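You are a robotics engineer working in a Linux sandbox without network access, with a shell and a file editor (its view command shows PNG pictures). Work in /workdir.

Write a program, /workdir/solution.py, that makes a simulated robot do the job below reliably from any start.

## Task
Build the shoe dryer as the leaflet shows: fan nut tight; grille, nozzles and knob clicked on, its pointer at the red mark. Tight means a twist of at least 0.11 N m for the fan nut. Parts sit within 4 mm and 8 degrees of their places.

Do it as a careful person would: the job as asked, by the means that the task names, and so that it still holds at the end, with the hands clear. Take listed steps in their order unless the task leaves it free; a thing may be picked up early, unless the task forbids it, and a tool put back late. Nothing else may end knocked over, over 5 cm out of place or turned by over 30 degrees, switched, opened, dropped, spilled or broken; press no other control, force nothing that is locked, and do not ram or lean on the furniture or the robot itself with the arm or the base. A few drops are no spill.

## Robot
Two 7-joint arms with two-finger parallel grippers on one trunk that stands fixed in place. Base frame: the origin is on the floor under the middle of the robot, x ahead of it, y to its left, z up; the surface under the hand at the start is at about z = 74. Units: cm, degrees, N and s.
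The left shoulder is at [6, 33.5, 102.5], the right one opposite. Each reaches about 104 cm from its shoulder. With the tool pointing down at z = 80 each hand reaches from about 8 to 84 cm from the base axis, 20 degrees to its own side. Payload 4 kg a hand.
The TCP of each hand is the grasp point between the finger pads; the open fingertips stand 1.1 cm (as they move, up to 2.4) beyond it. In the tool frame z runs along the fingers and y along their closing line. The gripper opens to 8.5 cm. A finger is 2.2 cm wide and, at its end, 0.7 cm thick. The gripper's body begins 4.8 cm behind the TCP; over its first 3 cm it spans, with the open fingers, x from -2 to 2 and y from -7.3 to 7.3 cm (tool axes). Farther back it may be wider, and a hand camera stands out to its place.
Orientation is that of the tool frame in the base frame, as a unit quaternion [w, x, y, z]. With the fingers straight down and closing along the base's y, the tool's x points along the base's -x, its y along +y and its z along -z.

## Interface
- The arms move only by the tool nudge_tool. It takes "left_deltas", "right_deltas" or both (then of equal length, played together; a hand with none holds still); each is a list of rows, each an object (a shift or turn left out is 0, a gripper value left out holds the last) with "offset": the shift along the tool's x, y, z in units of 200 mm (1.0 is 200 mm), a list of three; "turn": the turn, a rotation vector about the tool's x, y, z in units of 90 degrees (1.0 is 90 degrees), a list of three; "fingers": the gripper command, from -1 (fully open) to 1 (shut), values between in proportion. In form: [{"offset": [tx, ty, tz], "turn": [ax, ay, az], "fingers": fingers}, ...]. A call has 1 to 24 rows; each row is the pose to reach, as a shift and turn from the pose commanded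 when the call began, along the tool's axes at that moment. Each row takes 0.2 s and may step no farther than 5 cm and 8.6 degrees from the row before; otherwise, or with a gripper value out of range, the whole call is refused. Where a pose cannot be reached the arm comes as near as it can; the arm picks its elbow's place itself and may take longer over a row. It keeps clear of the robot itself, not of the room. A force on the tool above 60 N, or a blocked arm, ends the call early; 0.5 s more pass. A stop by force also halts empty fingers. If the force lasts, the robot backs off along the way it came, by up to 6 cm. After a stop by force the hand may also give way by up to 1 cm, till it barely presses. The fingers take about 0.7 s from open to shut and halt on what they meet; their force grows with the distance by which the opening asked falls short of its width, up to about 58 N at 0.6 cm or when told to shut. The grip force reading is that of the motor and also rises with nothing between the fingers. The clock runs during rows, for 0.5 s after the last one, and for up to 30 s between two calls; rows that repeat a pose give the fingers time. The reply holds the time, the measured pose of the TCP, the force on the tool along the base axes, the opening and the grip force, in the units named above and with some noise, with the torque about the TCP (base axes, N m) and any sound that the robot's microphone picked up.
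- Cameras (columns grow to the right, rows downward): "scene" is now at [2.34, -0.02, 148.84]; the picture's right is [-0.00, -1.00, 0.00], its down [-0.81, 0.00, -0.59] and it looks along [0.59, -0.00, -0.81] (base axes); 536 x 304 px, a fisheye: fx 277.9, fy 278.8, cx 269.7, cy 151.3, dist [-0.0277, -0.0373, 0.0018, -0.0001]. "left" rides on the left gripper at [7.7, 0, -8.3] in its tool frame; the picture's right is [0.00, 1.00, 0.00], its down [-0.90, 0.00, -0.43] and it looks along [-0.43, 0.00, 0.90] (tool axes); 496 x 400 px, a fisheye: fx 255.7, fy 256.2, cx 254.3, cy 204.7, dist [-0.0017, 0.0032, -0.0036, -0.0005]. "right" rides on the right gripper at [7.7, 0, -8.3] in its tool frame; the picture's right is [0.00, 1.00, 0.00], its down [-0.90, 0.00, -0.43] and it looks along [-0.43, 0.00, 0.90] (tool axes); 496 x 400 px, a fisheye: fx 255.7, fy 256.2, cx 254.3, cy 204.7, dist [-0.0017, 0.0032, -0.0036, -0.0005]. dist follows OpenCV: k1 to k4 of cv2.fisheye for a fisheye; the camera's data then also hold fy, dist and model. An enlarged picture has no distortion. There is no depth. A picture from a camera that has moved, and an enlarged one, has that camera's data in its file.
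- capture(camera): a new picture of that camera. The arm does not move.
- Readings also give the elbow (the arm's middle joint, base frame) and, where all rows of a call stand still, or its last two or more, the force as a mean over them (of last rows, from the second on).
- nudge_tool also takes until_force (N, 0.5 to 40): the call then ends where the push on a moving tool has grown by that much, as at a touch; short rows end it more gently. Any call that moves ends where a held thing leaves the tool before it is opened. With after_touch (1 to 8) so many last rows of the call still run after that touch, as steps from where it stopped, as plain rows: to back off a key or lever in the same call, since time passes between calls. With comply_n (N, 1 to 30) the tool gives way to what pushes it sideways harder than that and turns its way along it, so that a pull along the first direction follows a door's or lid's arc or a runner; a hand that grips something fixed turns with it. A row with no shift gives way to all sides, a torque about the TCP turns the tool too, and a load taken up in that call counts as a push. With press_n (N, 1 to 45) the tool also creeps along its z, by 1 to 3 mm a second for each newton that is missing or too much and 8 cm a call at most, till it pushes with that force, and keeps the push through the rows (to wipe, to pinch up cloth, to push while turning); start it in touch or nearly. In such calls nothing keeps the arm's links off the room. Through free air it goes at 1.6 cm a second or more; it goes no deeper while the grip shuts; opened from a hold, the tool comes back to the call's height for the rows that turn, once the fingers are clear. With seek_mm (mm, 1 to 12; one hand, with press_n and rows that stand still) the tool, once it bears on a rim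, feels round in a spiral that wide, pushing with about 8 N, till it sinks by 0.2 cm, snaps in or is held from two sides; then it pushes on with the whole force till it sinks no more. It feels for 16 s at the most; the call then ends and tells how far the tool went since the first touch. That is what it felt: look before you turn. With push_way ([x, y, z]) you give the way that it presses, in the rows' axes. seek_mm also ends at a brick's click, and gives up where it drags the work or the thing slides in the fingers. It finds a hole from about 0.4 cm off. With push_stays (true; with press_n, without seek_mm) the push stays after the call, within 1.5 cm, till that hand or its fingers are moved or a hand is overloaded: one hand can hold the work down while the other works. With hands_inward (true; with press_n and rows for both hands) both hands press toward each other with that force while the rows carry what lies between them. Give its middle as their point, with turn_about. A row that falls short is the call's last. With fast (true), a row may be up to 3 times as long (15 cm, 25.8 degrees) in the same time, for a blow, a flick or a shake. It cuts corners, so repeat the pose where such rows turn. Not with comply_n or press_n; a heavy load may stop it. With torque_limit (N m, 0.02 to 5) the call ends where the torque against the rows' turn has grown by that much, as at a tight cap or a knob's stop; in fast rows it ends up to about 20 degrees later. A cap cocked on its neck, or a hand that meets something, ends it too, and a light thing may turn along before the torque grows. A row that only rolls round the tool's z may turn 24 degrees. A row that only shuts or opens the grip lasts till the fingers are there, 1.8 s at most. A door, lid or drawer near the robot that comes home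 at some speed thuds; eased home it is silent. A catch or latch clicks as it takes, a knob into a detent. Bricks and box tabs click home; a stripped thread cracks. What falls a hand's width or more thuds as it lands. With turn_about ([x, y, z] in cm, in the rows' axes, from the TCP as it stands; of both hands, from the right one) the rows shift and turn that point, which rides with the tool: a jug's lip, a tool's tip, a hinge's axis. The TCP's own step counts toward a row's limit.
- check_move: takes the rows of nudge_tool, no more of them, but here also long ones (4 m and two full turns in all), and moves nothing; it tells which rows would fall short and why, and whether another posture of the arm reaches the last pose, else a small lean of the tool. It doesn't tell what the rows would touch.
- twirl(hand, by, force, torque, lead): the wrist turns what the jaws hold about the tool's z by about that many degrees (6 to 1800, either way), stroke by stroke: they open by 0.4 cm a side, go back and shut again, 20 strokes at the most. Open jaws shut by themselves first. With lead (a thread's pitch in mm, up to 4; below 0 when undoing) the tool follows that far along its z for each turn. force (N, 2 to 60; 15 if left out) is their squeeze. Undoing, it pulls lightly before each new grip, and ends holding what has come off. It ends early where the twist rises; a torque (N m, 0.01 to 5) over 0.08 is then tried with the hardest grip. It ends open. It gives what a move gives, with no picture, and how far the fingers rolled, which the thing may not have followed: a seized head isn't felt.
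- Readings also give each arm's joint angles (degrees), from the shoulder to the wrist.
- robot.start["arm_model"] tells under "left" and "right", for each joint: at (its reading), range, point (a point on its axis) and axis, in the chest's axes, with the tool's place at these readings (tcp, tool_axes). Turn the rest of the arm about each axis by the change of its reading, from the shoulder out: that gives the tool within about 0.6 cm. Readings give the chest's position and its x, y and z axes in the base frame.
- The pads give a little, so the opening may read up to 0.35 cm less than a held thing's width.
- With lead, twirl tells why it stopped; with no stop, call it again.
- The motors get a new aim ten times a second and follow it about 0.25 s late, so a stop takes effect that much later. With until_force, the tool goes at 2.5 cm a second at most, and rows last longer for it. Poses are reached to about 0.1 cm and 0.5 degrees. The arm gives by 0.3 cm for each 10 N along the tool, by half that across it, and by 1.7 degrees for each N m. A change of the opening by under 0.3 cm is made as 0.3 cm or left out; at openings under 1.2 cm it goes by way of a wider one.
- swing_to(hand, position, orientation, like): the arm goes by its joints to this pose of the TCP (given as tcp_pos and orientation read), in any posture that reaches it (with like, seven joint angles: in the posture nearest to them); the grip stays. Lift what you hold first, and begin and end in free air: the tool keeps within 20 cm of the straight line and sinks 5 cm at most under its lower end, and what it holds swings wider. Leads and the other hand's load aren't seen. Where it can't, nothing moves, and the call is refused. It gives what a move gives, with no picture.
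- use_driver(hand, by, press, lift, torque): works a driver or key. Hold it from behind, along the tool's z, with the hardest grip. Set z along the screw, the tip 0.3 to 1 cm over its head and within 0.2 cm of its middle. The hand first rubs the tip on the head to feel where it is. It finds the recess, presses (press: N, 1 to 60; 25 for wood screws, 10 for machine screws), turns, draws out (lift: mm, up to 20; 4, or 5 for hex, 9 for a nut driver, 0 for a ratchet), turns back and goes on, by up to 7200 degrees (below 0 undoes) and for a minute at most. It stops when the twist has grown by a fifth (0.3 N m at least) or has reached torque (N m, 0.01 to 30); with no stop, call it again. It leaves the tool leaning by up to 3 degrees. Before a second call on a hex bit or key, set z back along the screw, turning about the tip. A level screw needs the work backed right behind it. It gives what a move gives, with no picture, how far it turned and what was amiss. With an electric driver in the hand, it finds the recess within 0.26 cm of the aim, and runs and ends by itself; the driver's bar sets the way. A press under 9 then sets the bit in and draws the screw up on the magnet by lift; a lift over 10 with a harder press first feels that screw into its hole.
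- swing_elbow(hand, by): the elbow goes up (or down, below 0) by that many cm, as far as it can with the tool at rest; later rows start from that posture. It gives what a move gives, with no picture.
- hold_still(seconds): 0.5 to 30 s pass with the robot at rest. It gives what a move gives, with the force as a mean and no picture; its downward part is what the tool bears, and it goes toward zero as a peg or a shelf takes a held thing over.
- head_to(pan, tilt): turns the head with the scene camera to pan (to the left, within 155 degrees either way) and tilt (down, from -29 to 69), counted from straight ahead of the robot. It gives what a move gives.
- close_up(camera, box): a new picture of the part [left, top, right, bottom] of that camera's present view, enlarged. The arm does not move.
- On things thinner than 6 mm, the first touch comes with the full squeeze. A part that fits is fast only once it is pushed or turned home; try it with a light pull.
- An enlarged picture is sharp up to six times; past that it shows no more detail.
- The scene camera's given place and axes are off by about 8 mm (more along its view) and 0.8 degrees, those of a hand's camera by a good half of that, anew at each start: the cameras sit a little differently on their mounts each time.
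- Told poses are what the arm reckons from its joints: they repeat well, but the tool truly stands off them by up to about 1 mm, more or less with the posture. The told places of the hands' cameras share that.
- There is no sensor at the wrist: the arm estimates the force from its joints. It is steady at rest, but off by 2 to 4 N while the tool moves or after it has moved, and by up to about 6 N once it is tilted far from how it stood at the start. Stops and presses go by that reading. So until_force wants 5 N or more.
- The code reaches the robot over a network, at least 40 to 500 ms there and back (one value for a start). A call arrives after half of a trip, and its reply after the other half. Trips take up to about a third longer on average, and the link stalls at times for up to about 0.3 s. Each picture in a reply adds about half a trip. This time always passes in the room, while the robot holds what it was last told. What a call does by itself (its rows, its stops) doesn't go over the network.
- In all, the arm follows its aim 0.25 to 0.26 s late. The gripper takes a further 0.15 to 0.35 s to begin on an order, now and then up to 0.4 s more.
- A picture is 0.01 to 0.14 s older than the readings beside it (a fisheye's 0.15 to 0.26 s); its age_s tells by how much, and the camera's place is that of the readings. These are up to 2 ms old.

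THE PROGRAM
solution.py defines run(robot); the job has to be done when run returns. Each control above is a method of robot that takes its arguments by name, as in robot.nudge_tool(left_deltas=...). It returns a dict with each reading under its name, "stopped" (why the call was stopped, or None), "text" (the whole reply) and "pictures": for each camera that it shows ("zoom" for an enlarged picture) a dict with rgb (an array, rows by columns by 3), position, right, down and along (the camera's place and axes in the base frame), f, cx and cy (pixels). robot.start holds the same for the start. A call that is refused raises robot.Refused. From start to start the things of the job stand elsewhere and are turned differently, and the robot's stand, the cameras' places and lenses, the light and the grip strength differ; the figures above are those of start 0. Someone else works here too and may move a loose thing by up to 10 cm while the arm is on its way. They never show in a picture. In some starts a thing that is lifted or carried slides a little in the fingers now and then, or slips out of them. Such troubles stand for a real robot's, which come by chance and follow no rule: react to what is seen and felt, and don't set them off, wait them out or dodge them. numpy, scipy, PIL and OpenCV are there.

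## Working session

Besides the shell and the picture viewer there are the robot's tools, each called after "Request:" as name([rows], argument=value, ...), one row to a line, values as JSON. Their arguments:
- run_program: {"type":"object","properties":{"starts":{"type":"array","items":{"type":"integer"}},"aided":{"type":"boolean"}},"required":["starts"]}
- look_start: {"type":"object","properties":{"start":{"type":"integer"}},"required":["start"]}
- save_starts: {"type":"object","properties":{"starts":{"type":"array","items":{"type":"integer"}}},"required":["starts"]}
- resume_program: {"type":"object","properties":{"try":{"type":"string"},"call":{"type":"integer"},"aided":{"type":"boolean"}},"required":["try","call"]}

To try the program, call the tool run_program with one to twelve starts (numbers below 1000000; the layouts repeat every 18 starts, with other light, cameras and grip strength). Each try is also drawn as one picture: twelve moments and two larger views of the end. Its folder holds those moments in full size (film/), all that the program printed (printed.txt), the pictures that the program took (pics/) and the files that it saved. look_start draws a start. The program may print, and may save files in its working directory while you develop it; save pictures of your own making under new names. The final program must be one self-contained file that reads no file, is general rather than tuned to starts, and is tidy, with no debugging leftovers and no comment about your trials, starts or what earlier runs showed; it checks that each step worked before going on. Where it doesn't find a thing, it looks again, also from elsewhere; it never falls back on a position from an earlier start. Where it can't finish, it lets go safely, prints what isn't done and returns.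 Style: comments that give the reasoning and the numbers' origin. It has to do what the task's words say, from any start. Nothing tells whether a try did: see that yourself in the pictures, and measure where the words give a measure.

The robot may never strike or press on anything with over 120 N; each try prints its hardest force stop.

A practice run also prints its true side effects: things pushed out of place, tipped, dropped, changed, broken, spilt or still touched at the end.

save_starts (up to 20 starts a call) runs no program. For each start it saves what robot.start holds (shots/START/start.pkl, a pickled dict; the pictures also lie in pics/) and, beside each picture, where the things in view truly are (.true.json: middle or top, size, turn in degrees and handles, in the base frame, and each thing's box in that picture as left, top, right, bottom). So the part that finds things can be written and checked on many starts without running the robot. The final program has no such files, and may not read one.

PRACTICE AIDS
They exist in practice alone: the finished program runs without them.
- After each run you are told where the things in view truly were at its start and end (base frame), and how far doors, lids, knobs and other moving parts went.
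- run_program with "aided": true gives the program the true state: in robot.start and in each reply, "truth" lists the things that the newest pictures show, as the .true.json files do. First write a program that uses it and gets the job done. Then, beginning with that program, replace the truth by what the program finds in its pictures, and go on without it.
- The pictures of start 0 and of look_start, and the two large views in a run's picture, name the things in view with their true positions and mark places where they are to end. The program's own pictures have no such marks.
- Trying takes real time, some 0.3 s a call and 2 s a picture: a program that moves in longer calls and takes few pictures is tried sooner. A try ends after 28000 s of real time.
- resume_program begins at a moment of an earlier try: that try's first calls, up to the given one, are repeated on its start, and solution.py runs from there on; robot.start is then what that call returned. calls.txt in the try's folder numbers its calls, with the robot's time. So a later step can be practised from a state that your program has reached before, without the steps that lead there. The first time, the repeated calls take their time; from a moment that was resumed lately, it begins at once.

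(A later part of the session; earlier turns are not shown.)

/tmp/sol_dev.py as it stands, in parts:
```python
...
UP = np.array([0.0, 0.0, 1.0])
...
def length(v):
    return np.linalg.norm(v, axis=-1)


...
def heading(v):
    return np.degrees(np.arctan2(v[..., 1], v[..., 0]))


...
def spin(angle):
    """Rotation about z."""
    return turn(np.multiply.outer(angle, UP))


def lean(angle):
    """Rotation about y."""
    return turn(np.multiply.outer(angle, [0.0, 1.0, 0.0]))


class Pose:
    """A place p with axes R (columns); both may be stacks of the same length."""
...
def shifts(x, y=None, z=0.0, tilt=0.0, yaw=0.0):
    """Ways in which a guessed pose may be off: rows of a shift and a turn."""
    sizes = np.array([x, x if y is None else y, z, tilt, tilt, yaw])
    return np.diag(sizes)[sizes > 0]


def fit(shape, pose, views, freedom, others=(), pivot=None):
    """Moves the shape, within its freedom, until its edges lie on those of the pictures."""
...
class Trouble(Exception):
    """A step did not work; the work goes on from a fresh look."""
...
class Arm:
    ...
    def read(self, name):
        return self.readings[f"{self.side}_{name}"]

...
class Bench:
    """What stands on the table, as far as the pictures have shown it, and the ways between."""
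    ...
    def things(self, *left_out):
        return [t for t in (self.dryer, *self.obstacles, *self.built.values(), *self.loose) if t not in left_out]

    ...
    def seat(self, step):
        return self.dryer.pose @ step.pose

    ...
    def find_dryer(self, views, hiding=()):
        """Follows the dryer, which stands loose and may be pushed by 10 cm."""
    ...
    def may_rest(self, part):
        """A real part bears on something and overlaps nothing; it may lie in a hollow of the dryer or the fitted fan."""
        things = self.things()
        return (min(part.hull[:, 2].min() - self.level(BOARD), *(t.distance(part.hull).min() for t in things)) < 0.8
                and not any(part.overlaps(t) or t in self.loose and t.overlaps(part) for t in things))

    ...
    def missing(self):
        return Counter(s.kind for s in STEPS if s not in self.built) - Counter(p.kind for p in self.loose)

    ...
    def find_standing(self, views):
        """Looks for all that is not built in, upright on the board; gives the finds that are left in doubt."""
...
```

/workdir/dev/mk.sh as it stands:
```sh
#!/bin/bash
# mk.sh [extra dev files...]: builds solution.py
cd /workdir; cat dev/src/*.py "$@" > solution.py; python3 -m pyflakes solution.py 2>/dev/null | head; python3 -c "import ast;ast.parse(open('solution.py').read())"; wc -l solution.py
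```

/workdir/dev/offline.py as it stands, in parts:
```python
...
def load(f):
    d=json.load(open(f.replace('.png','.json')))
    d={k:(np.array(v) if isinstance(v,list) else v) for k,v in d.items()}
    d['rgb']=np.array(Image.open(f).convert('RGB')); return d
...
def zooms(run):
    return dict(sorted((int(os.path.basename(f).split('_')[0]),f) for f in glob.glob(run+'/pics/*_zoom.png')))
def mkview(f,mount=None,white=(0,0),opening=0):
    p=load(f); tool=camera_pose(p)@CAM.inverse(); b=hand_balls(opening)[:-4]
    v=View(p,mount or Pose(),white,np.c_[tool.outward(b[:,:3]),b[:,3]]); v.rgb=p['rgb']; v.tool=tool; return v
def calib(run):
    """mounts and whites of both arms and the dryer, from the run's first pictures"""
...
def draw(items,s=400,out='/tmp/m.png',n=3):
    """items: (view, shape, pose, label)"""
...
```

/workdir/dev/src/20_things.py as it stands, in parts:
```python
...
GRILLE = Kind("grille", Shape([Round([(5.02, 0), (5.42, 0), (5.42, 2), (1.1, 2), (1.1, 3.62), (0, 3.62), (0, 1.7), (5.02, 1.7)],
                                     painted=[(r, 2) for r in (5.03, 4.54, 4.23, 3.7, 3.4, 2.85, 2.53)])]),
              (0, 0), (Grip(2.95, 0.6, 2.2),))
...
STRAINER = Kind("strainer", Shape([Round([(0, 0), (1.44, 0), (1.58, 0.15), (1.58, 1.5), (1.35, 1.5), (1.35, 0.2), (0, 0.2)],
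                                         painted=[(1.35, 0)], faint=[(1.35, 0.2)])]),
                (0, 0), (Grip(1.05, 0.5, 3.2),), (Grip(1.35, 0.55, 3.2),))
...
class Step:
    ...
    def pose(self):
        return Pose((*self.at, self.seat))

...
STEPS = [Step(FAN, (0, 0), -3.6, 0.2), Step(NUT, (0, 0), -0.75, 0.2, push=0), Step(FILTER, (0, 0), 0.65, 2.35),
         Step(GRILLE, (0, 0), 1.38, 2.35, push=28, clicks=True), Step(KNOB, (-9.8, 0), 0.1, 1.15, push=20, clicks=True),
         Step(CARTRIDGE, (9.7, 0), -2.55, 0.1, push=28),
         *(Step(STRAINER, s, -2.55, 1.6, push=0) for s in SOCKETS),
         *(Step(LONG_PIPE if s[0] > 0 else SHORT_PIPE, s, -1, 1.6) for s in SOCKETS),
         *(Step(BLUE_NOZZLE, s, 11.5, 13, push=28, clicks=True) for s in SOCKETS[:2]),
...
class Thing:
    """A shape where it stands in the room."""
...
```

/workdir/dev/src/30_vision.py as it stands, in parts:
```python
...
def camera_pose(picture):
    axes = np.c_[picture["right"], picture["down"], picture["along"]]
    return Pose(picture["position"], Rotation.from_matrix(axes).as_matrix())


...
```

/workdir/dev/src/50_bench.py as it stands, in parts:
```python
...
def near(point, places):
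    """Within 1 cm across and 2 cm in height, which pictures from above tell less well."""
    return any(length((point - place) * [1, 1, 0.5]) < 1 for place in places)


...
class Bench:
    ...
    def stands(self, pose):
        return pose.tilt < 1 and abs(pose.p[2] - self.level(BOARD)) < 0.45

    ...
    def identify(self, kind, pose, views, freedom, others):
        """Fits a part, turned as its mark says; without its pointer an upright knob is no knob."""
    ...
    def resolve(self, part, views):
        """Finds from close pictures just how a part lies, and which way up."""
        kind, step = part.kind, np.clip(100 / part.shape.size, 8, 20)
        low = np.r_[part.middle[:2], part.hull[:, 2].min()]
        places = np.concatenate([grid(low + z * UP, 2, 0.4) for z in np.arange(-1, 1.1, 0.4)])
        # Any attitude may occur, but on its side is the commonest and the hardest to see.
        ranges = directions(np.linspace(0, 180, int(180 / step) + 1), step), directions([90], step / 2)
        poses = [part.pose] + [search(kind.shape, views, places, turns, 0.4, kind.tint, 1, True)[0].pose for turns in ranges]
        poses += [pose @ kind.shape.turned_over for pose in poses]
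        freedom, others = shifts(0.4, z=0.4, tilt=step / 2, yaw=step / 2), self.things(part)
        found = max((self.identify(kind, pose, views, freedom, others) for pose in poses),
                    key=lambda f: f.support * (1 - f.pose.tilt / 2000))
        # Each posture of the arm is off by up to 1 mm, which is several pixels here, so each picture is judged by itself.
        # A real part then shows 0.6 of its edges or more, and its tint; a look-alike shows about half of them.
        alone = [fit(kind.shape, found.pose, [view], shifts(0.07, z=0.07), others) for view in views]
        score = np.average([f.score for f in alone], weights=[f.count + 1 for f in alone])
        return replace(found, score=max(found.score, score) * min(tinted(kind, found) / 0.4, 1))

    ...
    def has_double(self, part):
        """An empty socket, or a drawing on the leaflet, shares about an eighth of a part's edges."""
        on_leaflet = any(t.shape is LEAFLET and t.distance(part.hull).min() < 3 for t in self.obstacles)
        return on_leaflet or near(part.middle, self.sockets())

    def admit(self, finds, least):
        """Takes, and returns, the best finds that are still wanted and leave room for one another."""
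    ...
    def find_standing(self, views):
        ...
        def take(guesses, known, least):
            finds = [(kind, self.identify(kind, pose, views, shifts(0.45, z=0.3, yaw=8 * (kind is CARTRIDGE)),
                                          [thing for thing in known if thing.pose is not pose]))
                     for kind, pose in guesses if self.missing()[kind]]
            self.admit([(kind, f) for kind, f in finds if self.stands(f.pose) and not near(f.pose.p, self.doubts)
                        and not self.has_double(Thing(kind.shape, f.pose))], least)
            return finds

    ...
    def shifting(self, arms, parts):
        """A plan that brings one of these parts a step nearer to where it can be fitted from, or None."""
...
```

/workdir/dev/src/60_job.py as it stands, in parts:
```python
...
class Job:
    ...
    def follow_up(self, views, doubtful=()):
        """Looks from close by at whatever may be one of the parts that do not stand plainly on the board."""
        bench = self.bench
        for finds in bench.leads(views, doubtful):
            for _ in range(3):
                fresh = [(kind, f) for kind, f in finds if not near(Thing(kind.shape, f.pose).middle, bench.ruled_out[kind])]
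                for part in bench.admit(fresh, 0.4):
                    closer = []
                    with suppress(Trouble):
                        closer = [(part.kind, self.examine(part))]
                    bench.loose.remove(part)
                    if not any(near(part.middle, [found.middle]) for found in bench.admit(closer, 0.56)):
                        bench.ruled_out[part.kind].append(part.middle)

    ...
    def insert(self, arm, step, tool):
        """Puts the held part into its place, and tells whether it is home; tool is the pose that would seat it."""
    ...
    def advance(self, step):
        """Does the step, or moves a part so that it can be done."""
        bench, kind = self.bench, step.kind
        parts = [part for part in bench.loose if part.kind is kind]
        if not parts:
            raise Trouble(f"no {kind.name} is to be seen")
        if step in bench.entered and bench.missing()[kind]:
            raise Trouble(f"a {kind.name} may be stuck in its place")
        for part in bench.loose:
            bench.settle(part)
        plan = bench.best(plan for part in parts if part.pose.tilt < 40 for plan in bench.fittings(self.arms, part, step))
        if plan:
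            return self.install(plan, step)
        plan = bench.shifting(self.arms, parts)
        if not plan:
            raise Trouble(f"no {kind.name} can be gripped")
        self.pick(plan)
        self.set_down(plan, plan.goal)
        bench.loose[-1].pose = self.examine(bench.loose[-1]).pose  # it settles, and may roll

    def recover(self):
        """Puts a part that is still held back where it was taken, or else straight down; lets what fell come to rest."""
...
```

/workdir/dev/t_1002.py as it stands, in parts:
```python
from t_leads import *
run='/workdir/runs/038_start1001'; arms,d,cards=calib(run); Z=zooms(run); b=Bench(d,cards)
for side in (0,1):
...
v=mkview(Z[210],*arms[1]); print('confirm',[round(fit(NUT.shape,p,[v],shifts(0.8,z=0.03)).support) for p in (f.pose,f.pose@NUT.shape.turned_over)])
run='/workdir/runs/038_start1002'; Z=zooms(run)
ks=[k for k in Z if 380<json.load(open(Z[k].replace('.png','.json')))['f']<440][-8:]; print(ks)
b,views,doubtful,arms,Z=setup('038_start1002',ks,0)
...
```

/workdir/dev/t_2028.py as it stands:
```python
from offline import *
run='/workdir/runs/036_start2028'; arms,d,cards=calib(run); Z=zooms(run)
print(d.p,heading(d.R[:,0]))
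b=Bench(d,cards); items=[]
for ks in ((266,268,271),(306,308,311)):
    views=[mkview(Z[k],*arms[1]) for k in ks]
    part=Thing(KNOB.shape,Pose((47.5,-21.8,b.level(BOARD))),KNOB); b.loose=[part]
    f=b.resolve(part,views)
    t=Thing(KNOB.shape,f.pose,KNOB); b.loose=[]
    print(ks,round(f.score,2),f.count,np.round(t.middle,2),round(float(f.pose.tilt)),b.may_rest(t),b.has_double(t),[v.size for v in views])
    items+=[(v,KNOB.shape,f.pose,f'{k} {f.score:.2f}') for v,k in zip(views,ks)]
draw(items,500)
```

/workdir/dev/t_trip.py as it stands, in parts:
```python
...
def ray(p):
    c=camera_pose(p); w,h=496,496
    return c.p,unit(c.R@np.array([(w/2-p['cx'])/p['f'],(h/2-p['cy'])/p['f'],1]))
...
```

```bash
cd /workdir/dev; python3 - <<'E'
s=open('t_1002.py').read()
a=s.index("run='/workdir/runs/038_start1001'"); b=s.index("run='/workdir/runs/038_start1002'")
s=s[:a]+s[b:]
s=s.replace("ks=[k for k in Z if 380<json.load(open(Z[k].replace('.png','.json')))['f']<440][-8:]; print(ks)","ks=list(Z)[-9:]; print(ks,[json.load(open(Z[k].replace('.png','.json')))['f'] for k in ks]); ks=ks[-8:]")
open('t_1002.py','w').write(s)
E
python3 t_1002.py; grep -E "== step|plan " ../runs/038_start1002/log.txt | sed -n '/step 6/,$p' | grep plan | cut -c1-100
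```

```text
[733, 738, 741, 743, 745, 749, 751, 753, 755] [265.2, 265.2, 265.2, 265.2, 265.2, 265.2, 265.2, 265.2, 265.2]
[('fan wheel', [55.0, -26.0, 76.0]), ('short pipe', [58.0, 19.0, 79.0]), ('long pipe', [54.0, 43.0, 82.0]), ('long pipe', [58.0, 26.0, 82.0]), ('orange nozzle', [30.0, 4.0, 78.0]), ('short pipe', [58.0, 33.0, 79.0]), ('blue nozzle', [47.0, 34.0, 78.0]), ('blue nozzle', [31.0, -22.0, 78.0]), ('fan nut', [38.0, -41.0, 76.0]), ('orange nozzle', [47.0, 42.0, 78.0])]
[304 639s]  plan right tilt 0 merit -1.0 from [37.4, 19.1, 74.9] ptilt 0 to [57.4, -12.8, 81.6]
[314 660s]  plan right tilt 0 merit -1.5 from [40.8, 17.0, 74.9] ptilt 0 to [57.4, -12.8, 81.6]
[365 769s]  plan right tilt 0 merit -1.3 from [45.7, 8.0, 80.4] ptilt 1 to [57.6, -12.8, 81.6]
[381 805s]  plan left tilt 0 merit -1.6 from [37.8, 33.0, 74.9] ptilt 0 to [57.5, 8.8, 81.6]
[392 828s]  plan left tilt 0 merit -1.8 from [40.2, 42.0, 74.9] ptilt 0 to [57.5, 8.8, 81.6]
[402 848s]  plan right tilt 19 merit -2.4 from [42.4, 26.9, 74.9] ptilt 0 to [57.5, 8.8, 81.6]
[413 873s]  plan left tilt 10 merit -2.8 from [61.0, 42.4, 74.9] ptilt 0 to [57.5, 8.8, 81.6]
[424 900s]  plan left tilt 19 merit -4.3 from [61.9, 33.4, 74.9] ptilt 0 to [57.5, 8.8, 81.6]
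[440 932s]  plan left tilt 10 merit -4.7 from [53.6, 17.6, 74.9] ptilt 0 to [40.6, -12.8, 81.6]
[469 983s]  plan left tilt 0 merit 2.3 from [47.0, 19.0, 74.9] ptilt 0 to [31.1, -21.5, 74.9]
[492 1041s]  plan left tilt 0 merit 1.7 from [47.0, 26.5, 74.9] ptilt 0 to [30.1, 4.0, 74.9]
[513 1095s]  plan left tilt 10 merit -2.4 from [45.6, 30.2, 74.9] ptilt 0 to [40.6, -12.8, 81.6]
[566 1210s]  plan right tilt 0 merit -1.2 from [48.9, 6.4, 80.4] ptilt 0 to [40.5, 8.8, 81.6]
```

View /tmp/m.png

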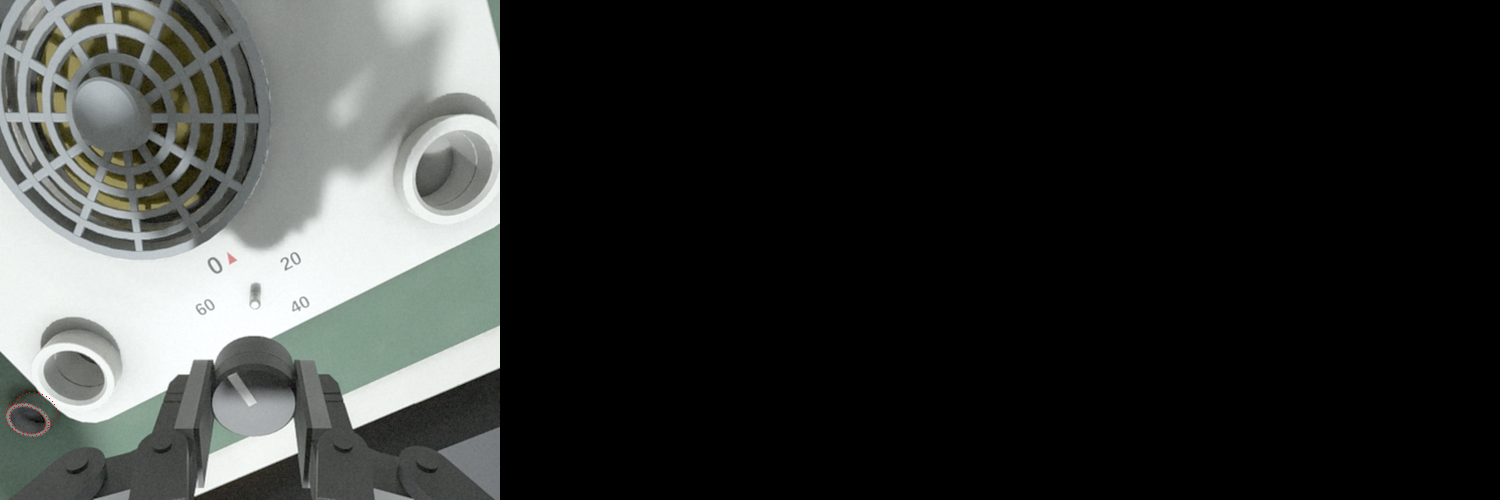

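```bash
cd /workdir/dev; cat > t_1002.py <<'E'
from t_leads import *
run='/workdir/runs/038_start1002'; Z=zooms(run); arms,d,cards=calib(run); print('cards',len(cards))
ov=[k for k in Z if abs(json.load(open(Z[k].replace('.png','.json')))['f']-265.2)<.1 and k>600]
groups=[];i=0
P={k:json.load(open(Z[k].replace('.png','.json')))['position'] for k in ov}
last=ov[-8:]
for i in range(len(ov)-7):
    if all(length(np.array(P[a])-P[b])<2 for a,b in zip(ov[i:i+8],last)): groups.append(ov[i:i+8])
print(len(groups))
for ks in groups[:4]:
    b=Bench(d,cards)
    for s in STEPS[2:9]: b.built[s]=Thing(s.kind.shape,b.seat(s),s.kind)
    views=[mkview(Z[k],*arms[i//4]) for i,k in enumerate(ks)]
    b.find_dryer(views); doubtful=b.find_standing(views)
    print(ks[0],[np.round(p.middle,1).tolist() for p in b.loose if p.kind is STRAINER],[(np.round(f.pose.p,1).tolist(),round(float(f.score),2),f.count,bool(b.may_rest(Thing(k.shape,f.pose)))) for k,f in doubtful if k is STRAINER])
E
python3 t_1002.py
```

```text
cards 1
6
631 [[80.2, -42.2, 75.7]] [([72.0, -50.4, 74.9], 0.38, 50, True), ([80.2, -42.2, 74.9], 0.51, 39, False), ([56.7, 33.0, 74.9], 0.37, 61, False), ([77.9, -59.4, 74.8], 0.37, 38, True)]
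652 [] [([57.6, 26.0, 74.9], 0.62, 39, False), ([78.0, -59.4, 74.9], 0.31, 42, True), ([72.0, -50.4, 74.9], 0.36, 48, True), ([16.3, 36.6, 74.9], 0.27, 38, True)]
674 [] [([72.0, -50.4, 74.9], 0.39, 50, True), ([54.2, 42.6, 74.8], 0.66, 30, False), ([57.6, 25.9, 74.8], 0.62, 34, False), ([19.5, -30.4, 74.9], 0.29, 48, True)]
695 [] [([77.9, -59.4, 74.8], 0.38, 41, True), ([57.6, 26.1, 74.9], 0.6, 35, False), ([69.0, -22.2, 74.9], 0.35, 151, True), ([54.2, 42.6, 74.9], 0.71, 21, False)]
```

```bash
cd /workdir; python3 - <<'E'
import sys; sys.path.insert(0,'dev'); from ed import sub
sub('50_bench.py','''            self.admit([(kind, f) for kind, f in finds if self.stands(f.pose) and not near(f.pose.p, self.doubts)
                        and not self.has_double(Thing(kind.shape, f.pose))], least)
''','''            # A few dozen edge points, at the rim of the pictures, can all agree by chance.
            self.admit([(kind, f) for kind, f in finds if f.support > 15 and self.stands(f.pose)
                        and not near(f.pose.p, self.doubts) and not self.has_double(Thing(kind.shape, f.pose))], least)
''')
sub('60_job.py','''        plan = bench.shifting(self.arms, parts)
        if not plan:
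            raise''','''        plan = bench.shifting(self.arms, parts)
        if not plan or plan.part not in parts:  # nothing else is moved for a part that has been seen only from afar
            unchecked = [part.pose.p for part in parts if bench.stands(part.pose) and not near(part.pose.p, bench.doubts)]
            bench.doubts += unchecked
            if unchecked:
                raise Trouble(f"no {kind.name} seems to stand free")
        if not plan:
            raise''')
E
grep -n "doubts" dev/src/*.py | cut -c1-170
```

```text
dev/src/50_bench.py:47:        self.doubts = []  # places where a part was not as it had seemed from afar
dev/src/50_bench.py:139:        if found.score < (0.58 if self.stands(part.pose) and not near(part.pose.p, self.doubts) else 0.4):
dev/src/50_bench.py:185:                        and not near(f.pose.p, self.doubts) and not self.has_double(Thing(kind.shape, f.pose))], least)
dev/src/50_bench.py:190:        self.loose = [part for part in self.loose if not self.stands(part.pose) and not near(part.pose.p, self.doubts)
dev/src/60_job.py:158:            bench.doubts.append(part.pose.p)
dev/src/60_job.py:172:            bench.doubts.append(part.pose.p)
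dev/src/60_job.py:389:            unchecked = [part.pose.p for part in parts if bench.stands(part.pose) and not near(part.pose.p, bench.doubts)]
dev/src/60_job.py:390:            bench.doubts += unchecked
dev/src/60_job.py:406:                self.bench.doubts.append(plan.part.pose.p)
```

```bash
cd /workdir/dev; cat > t_sup.py <<'E'
from offline import *
for run in sys.argv[1:]:
    arms,d,cards=calib(run); fs=list(zooms(run).values())
    h=sum(1 for f in fs[:8] if load(f)['position'][2]>145 and load(f)['position'][0]<10)
    views=[mkview(f,*arms[k]) for k in (0,1) for f in fs[h+9*k:][:4]]
    b=Bench(d,cards); b.find_dryer(views); b.find_standing(views)
    sup=sorted((round(fit(p.shape,p.pose,views,shifts(0.05),b.things(p)).support),p.kind.name) for p in b.loose)
    print(run[-4:],sup[:2],'missing',[k.name for k in b.missing()],flush=True)
E
export OMP_NUM_THREADS=1 OPENBLAS_NUM_THREADS=1; timeout 570 python3 t_sup.py /workdir/runs/036_start20?? > /tmp/a.log 2>&1 & timeout 570 python3 t_sup.py /workdir/runs/030_start201[0-7] > /tmp/b.log 2>&1; wait; cat /tmp/a.log /tmp/b.log
```

```text
2020 [(43, 'strainer'), (48, 'fan nut')] missing []
2021 [(49, 'strainer'), (53, 'strainer')] missing []
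2022 [(37, 'fan nut'), (43, 'strainer')] missing []
2023 [(45, 'strainer'), (45, 'strainer')] missing ['orange nozzle']
2024 [(53, 'strainer'), (55, 'strainer')] missing ['orange nozzle']
2025 [(39, 'strainer'), (46, 'strainer')] missing []
2026 [(40, 'fan nut'), (45, 'strainer')] missing []
2027 [(43, 'strainer'), (43, 'strainer')] missing ['orange nozzle']
2028 [(29, 'strainer'), (44, 'strainer')] missing []
2029 [(52, 'strainer'), (54, 'strainer')] missing ['short pipe']
2010 [(31, 'strainer'), (52, 'strainer')] missing []
2011 [(41, 'strainer'), (49, 'strainer')] missing ['short pipe']
2012 [(54, 'strainer'), (56, 'strainer')] missing []
2013 [(50, 'strainer'), (56, 'strainer')] missing []
2014 [(23, 'strainer'), (39, 'strainer')] missing []
2015 [(52, 'fan nut'), (56, 'strainer')] missing []
2016 [(37, 'fan nut'), (50, 'cartridge')] missing []
2017 [(38, 'fan nut'), (47, 'strainer')] missing []
```

```bash
cd /workdir; python3 - <<'E'
import sys; sys.path.insert(0,'dev'); from ed import sub
sub('50_bench.py','''        poses += [pose @ kind.shape.turned_over for pose in poses]
''','''        # Turned over about its middle, or so that the rim of a grille or filter stays where it is.
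        poses += [pose @ kind.shape.turned_over @ Pose(shift * UP) for pose in poses for shift in (0, 1.5)]
''')
E
dev/lg.sh 038_start1004 300 322 140 | grep -E "examine"; cd dev; cat > t_1004.py <<'E'
from offline import *
from t_trip import ray
run='/workdir/runs/038_start1004'; arms,d,cards=calib(run); Z=zooms(run); T=np.array([52.3,-25.1,79.3])
ks=[]
for k in list(Z)[20:]:
    j={a:np.array(b) if isinstance(b,list) else b for a,b in json.load(open(Z[k].replace('.png','.json'))).items()}
    o,r=ray(j)
    if k>290 and length(np.cross(T-o,r))<3.5 and j['f']>300: ks.append(k)
print(ks[:9]); b=Bench(d,cards); items=[]
views=[mkview(Z[k],*arms[1]) for k in ks[:3]]
ax=np.array([1.01,0.02,1.31]); R=spin(heading(-ax))@lean(148)
for R in (R,spin(heading(ax))@lean(148),lean(180)):
    part=Thing(GRILLE.shape,Pose(np.array([51.3,-25.1,78])-R@GRILLE.shape.middle,R),GRILLE); b.loose=[part]
    f=b.resolve(part,views); print(round(f.score,2),f.count,round(float(f.pose.tilt)),np.round(Thing(GRILLE.shape,f.pose).middle-T,2))
draw([(v,GRILLE.shape,f.pose,'') for v in views],400)
E
python3 t_1004.py
```

```text
[314 821s]  examine grille [51.4, -24.9, 76.4] tilt 180
[320 847s]  examined [51.3, -25.1, 78.0] score 0.82 tilt 148 err[-1.01, -0.02, -1.31] truetilt 32
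[320 847s]  examine cartridge [48.6, -21.3, 77.1] tilt 92
[357, 359, 361, 365, 373, 484, 493, 559, 618]
0.75 3824 32 [-0.16 -0.1   0.05]
0.75 3824 32 [-0.16 -0.1   0.05]
0.82 1250 148 [-1.01 -0.02 -1.31]
```

View /tmp/m.png

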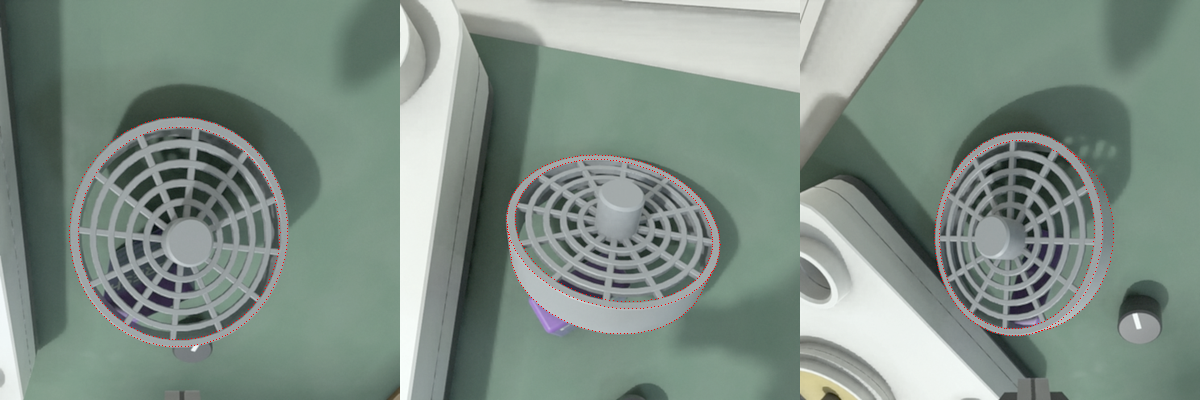

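```bash
cd /workdir; python3 - <<'E'
import sys; sys.path.insert(0,'dev'); from ed import sub
sub('50_bench.py','''        # Turned over about its middle, or so that the rim of a grille or filter stays where it is.
        poses += [pose @ kind.shape.turned_over @ Pose(shift * UP) for pose in poses for shift in (0, 1.5)]
        freedom, others = shifts(0.4, z=0.4, tilt=step / 2, yaw=step / 2), self.things(part)
        found = max((self.identify(kind, pose, views, freedom, others) for pose in poses),
                    key=lambda f: f.support * (1 - f.pose.tilt / 2000))
''','''        freedom, others = shifts(0.4, z=0.4, tilt=step / 2, yaw=step / 2), self.things(part)
        finds = [self.identify(kind, pose, views, freedom, others) for pose in poses]
        # Each is also tried the other way up: turned about its middle, or about the rim of a grille or filter.
        finds += [self.identify(kind, f.pose @ kind.shape.turned_over @ Pose(shift * UP), views, freedom, others)
                  for f in finds for shift in (0, 1.5)]
        found = max(finds, key=lambda f: f.support * (1 - f.pose.tilt / 2000))
''')
E
cd dev; python3 t_1004.py | tail -3; python3 t_2028.py | cut -c1-70; export OMP_NUM_THREADS=1 OPENBLAS_NUM_THREADS=1; mkdir -p /tmp/old; mv /tmp/trip_* /tmp/old/; python3 t_trip.py 036_start2028:22 036_start2027:3 & python3 t_trip.py 026_start2006:6 035_start3006:9 030_start2017:2 035_start1025:1 025_start1017:1 036_start2021:6; wait; python3 - <<'E'
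import glob,pickle
R=[r for f in sorted(glob.glob('/tmp/trip_*.pkl')) for r in pickle.load(open(f,'rb')) if r['rest']]
print([(r['run'][-4:],r['kind'][:4],round(float(r['score']),2),'D'*bool(r['dbl'])) for r in sorted(R,key=lambda r:-r['score'])[:22]])
E
```

```text
0.75 3826 32 [-0.16 -0.1   0.05]
0.75 3826 32 [-0.16 -0.1   0.05]
0.75 3826 32 [-0.16 -0.1   0.05]
[49.09480968 -1.96497303 80.35492196] -0.049922929116777606
(266, 268, 271) 0.74 806 [ 47.52 -21.79  76.37] 85 True False [array([
(306, 308, 311) 0.66 811 [ 47.53 -21.72  76.38] 84 True False [array([
[('2006', 'knob', 1.1, ''), ('1025', 'knob', 0.94, ''), ('2017', 'stra', 0.89, ''), ('2027', 'stra', 0.87, ''), ('3006', 'stra', 0.87, ''), ('2027', 'stra', 0.86, ''), ('2028', 'knob', 0.74, ''), ('2006', 'knob', 0.73, ''), ('2028', 'knob', 0.7, ''), ('2006', 'knob', 0.67, ''), ('2028', 'knob', 0.66, ''), ('2028', 'knob', 0.65, ''), ('2028', 'knob', 0.65, ''), ('2028', 'knob', 0.65, ''), ('2028', 'knob', 0.61, ''), ('2017', 'knob', 0.56, ''), ('3006', 'knob', 0.56, ''), ('1017', 'stra', 0.53, ''), ('2027', 'knob', 0.52, ''), ('2027', 'knob', 0.5, ''), ('1025', 'stra', 0.5, ''), ('2006', 'stra', 0.49, '')]
```

```bash
cd /workdir; sed -i 's/bench.admit(closer, 0.56)/bench.admit(closer, 0.58)/' dev/src/60_job.py; dev/mk.sh; cp solution.py dev/final_d.py; md5sum solution.py; diff dev/final_c.py solution.py | grep '^>' | cut -c1-150; awk 'length>135' solution.py | wc -l
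```

```text
1813 solution.py
561f71a42a0c8ce0ecc4c12580e45894  solution.py
> NUT = Kind("fan nut", Shape([Round([(0, 0), (1.12, 0), (1.12, 1.3), (0, 1.3)], painted=[(0.55, 0), (0.44, 0), (0.46, 1.3)])]),
> def tinted(kind, found):
>     """How well a find has the part's tint just inside the edges that were found, 0 to 1."""
>     insides = [(view, found.pose.outward(0.7 * points + 0.3 * kind.shape.middle)) for view, points, *_ in found.matches]
>     return np.concatenate([[0]] + [likeness(view, kind.tint, view.project(points[None]))[0]
>                                    for view, points in insides if len(points)]).mean()
> 
> 
>         self.ruled_out = defaultdict(list)  # for each kind, where this survey has looked for it in vain
>         freedom, others = shifts(0.4, z=0.4, tilt=step / 2, yaw=step / 2), self.things(part)
>         finds = [self.identify(kind, pose, views, freedom, others) for pose in poses]
>         # Each is also tried the other way up: turned about its middle, or about the rim of a grille or filter.
>         finds += [self.identify(kind, f.pose @ kind.shape.turned_over @ Pose(shift * UP), views, freedom, others)
>                   for f in finds for shift in (0, 1.5)]
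>         found = max(finds, key=lambda f: f.support * (1 - f.pose.tilt / 2000))
>         # Each posture of the arm is off by up to 1 mm, which is several pixels here, so each picture is judged by itself.
>         # A real part then shows 0.6 of its edges or more, and its tint; a look-alike shows about half of them.
>         alone = [fit(kind.shape, found.pose, [view], shifts(0.07, z=0.07), others) for view in views]
>         score = np.average([f.score for f in alone], weights=[f.count + 1 for f in alone])
>         return replace(found, score=max(found.score, score) * min(tinted(kind, found) / 0.4, 1))
>         """A real part bears on something and overlaps nothing; it may lie in a hollow of the dryer or the fitted fan."""
>                 and not any(part.overlaps(t) or t in self.loose and t.overlaps(part) for t in things))
>             # A few dozen edge points, at the rim of the pictures, can all agree by chance.
>             self.admit([(kind, f) for kind, f in finds if f.support > 15 and self.stands(f.pose)
>                         and not near(f.pose.p, self.doubts) and not self.has_double(Thing(kind.shape, f.pose))], least)
>             for rough in search(kind.shape, views, places, turns, 0.7, kind.tint, 10, True):
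>                 found = self.identify(kind, rough.pose, views, freedom, known)
>                 # By its edges alone the board's wooden rim passes for a small part on its side.
>                 finds.append((kind, replace(found, count=found.count * tinted(kind, found))))
>         bench.ruled_out.clear()
>         bench = self.bench
>                 fresh = [(kind, f) for kind, f in finds if not near(Thing(kind.shape, f.pose).middle, bench.ruled_out[kind])]
>                 for part in bench.admit(fresh, 0.4):
>                     if not any(near(part.middle, [found.middle]) for found in bench.admit(closer, 0.58)):
>                         bench.ruled_out[part.kind].append(part.middle)
>         if proud() > (step.fall + 0.2 if step.fall else step.depth - 0.12):
>         if not plan or plan.part not in parts:  # nothing else is moved for a part that has been seen only from afar
>             unchecked = [part.pose.p for part in parts if bench.stands(part.pose) and not near(part.pose.p, bench.doubts)]
>             bench.doubts += unchecked
>             if unchecked:
>                 raise Trouble(f"no {kind.name} seems to stand free")
0
```

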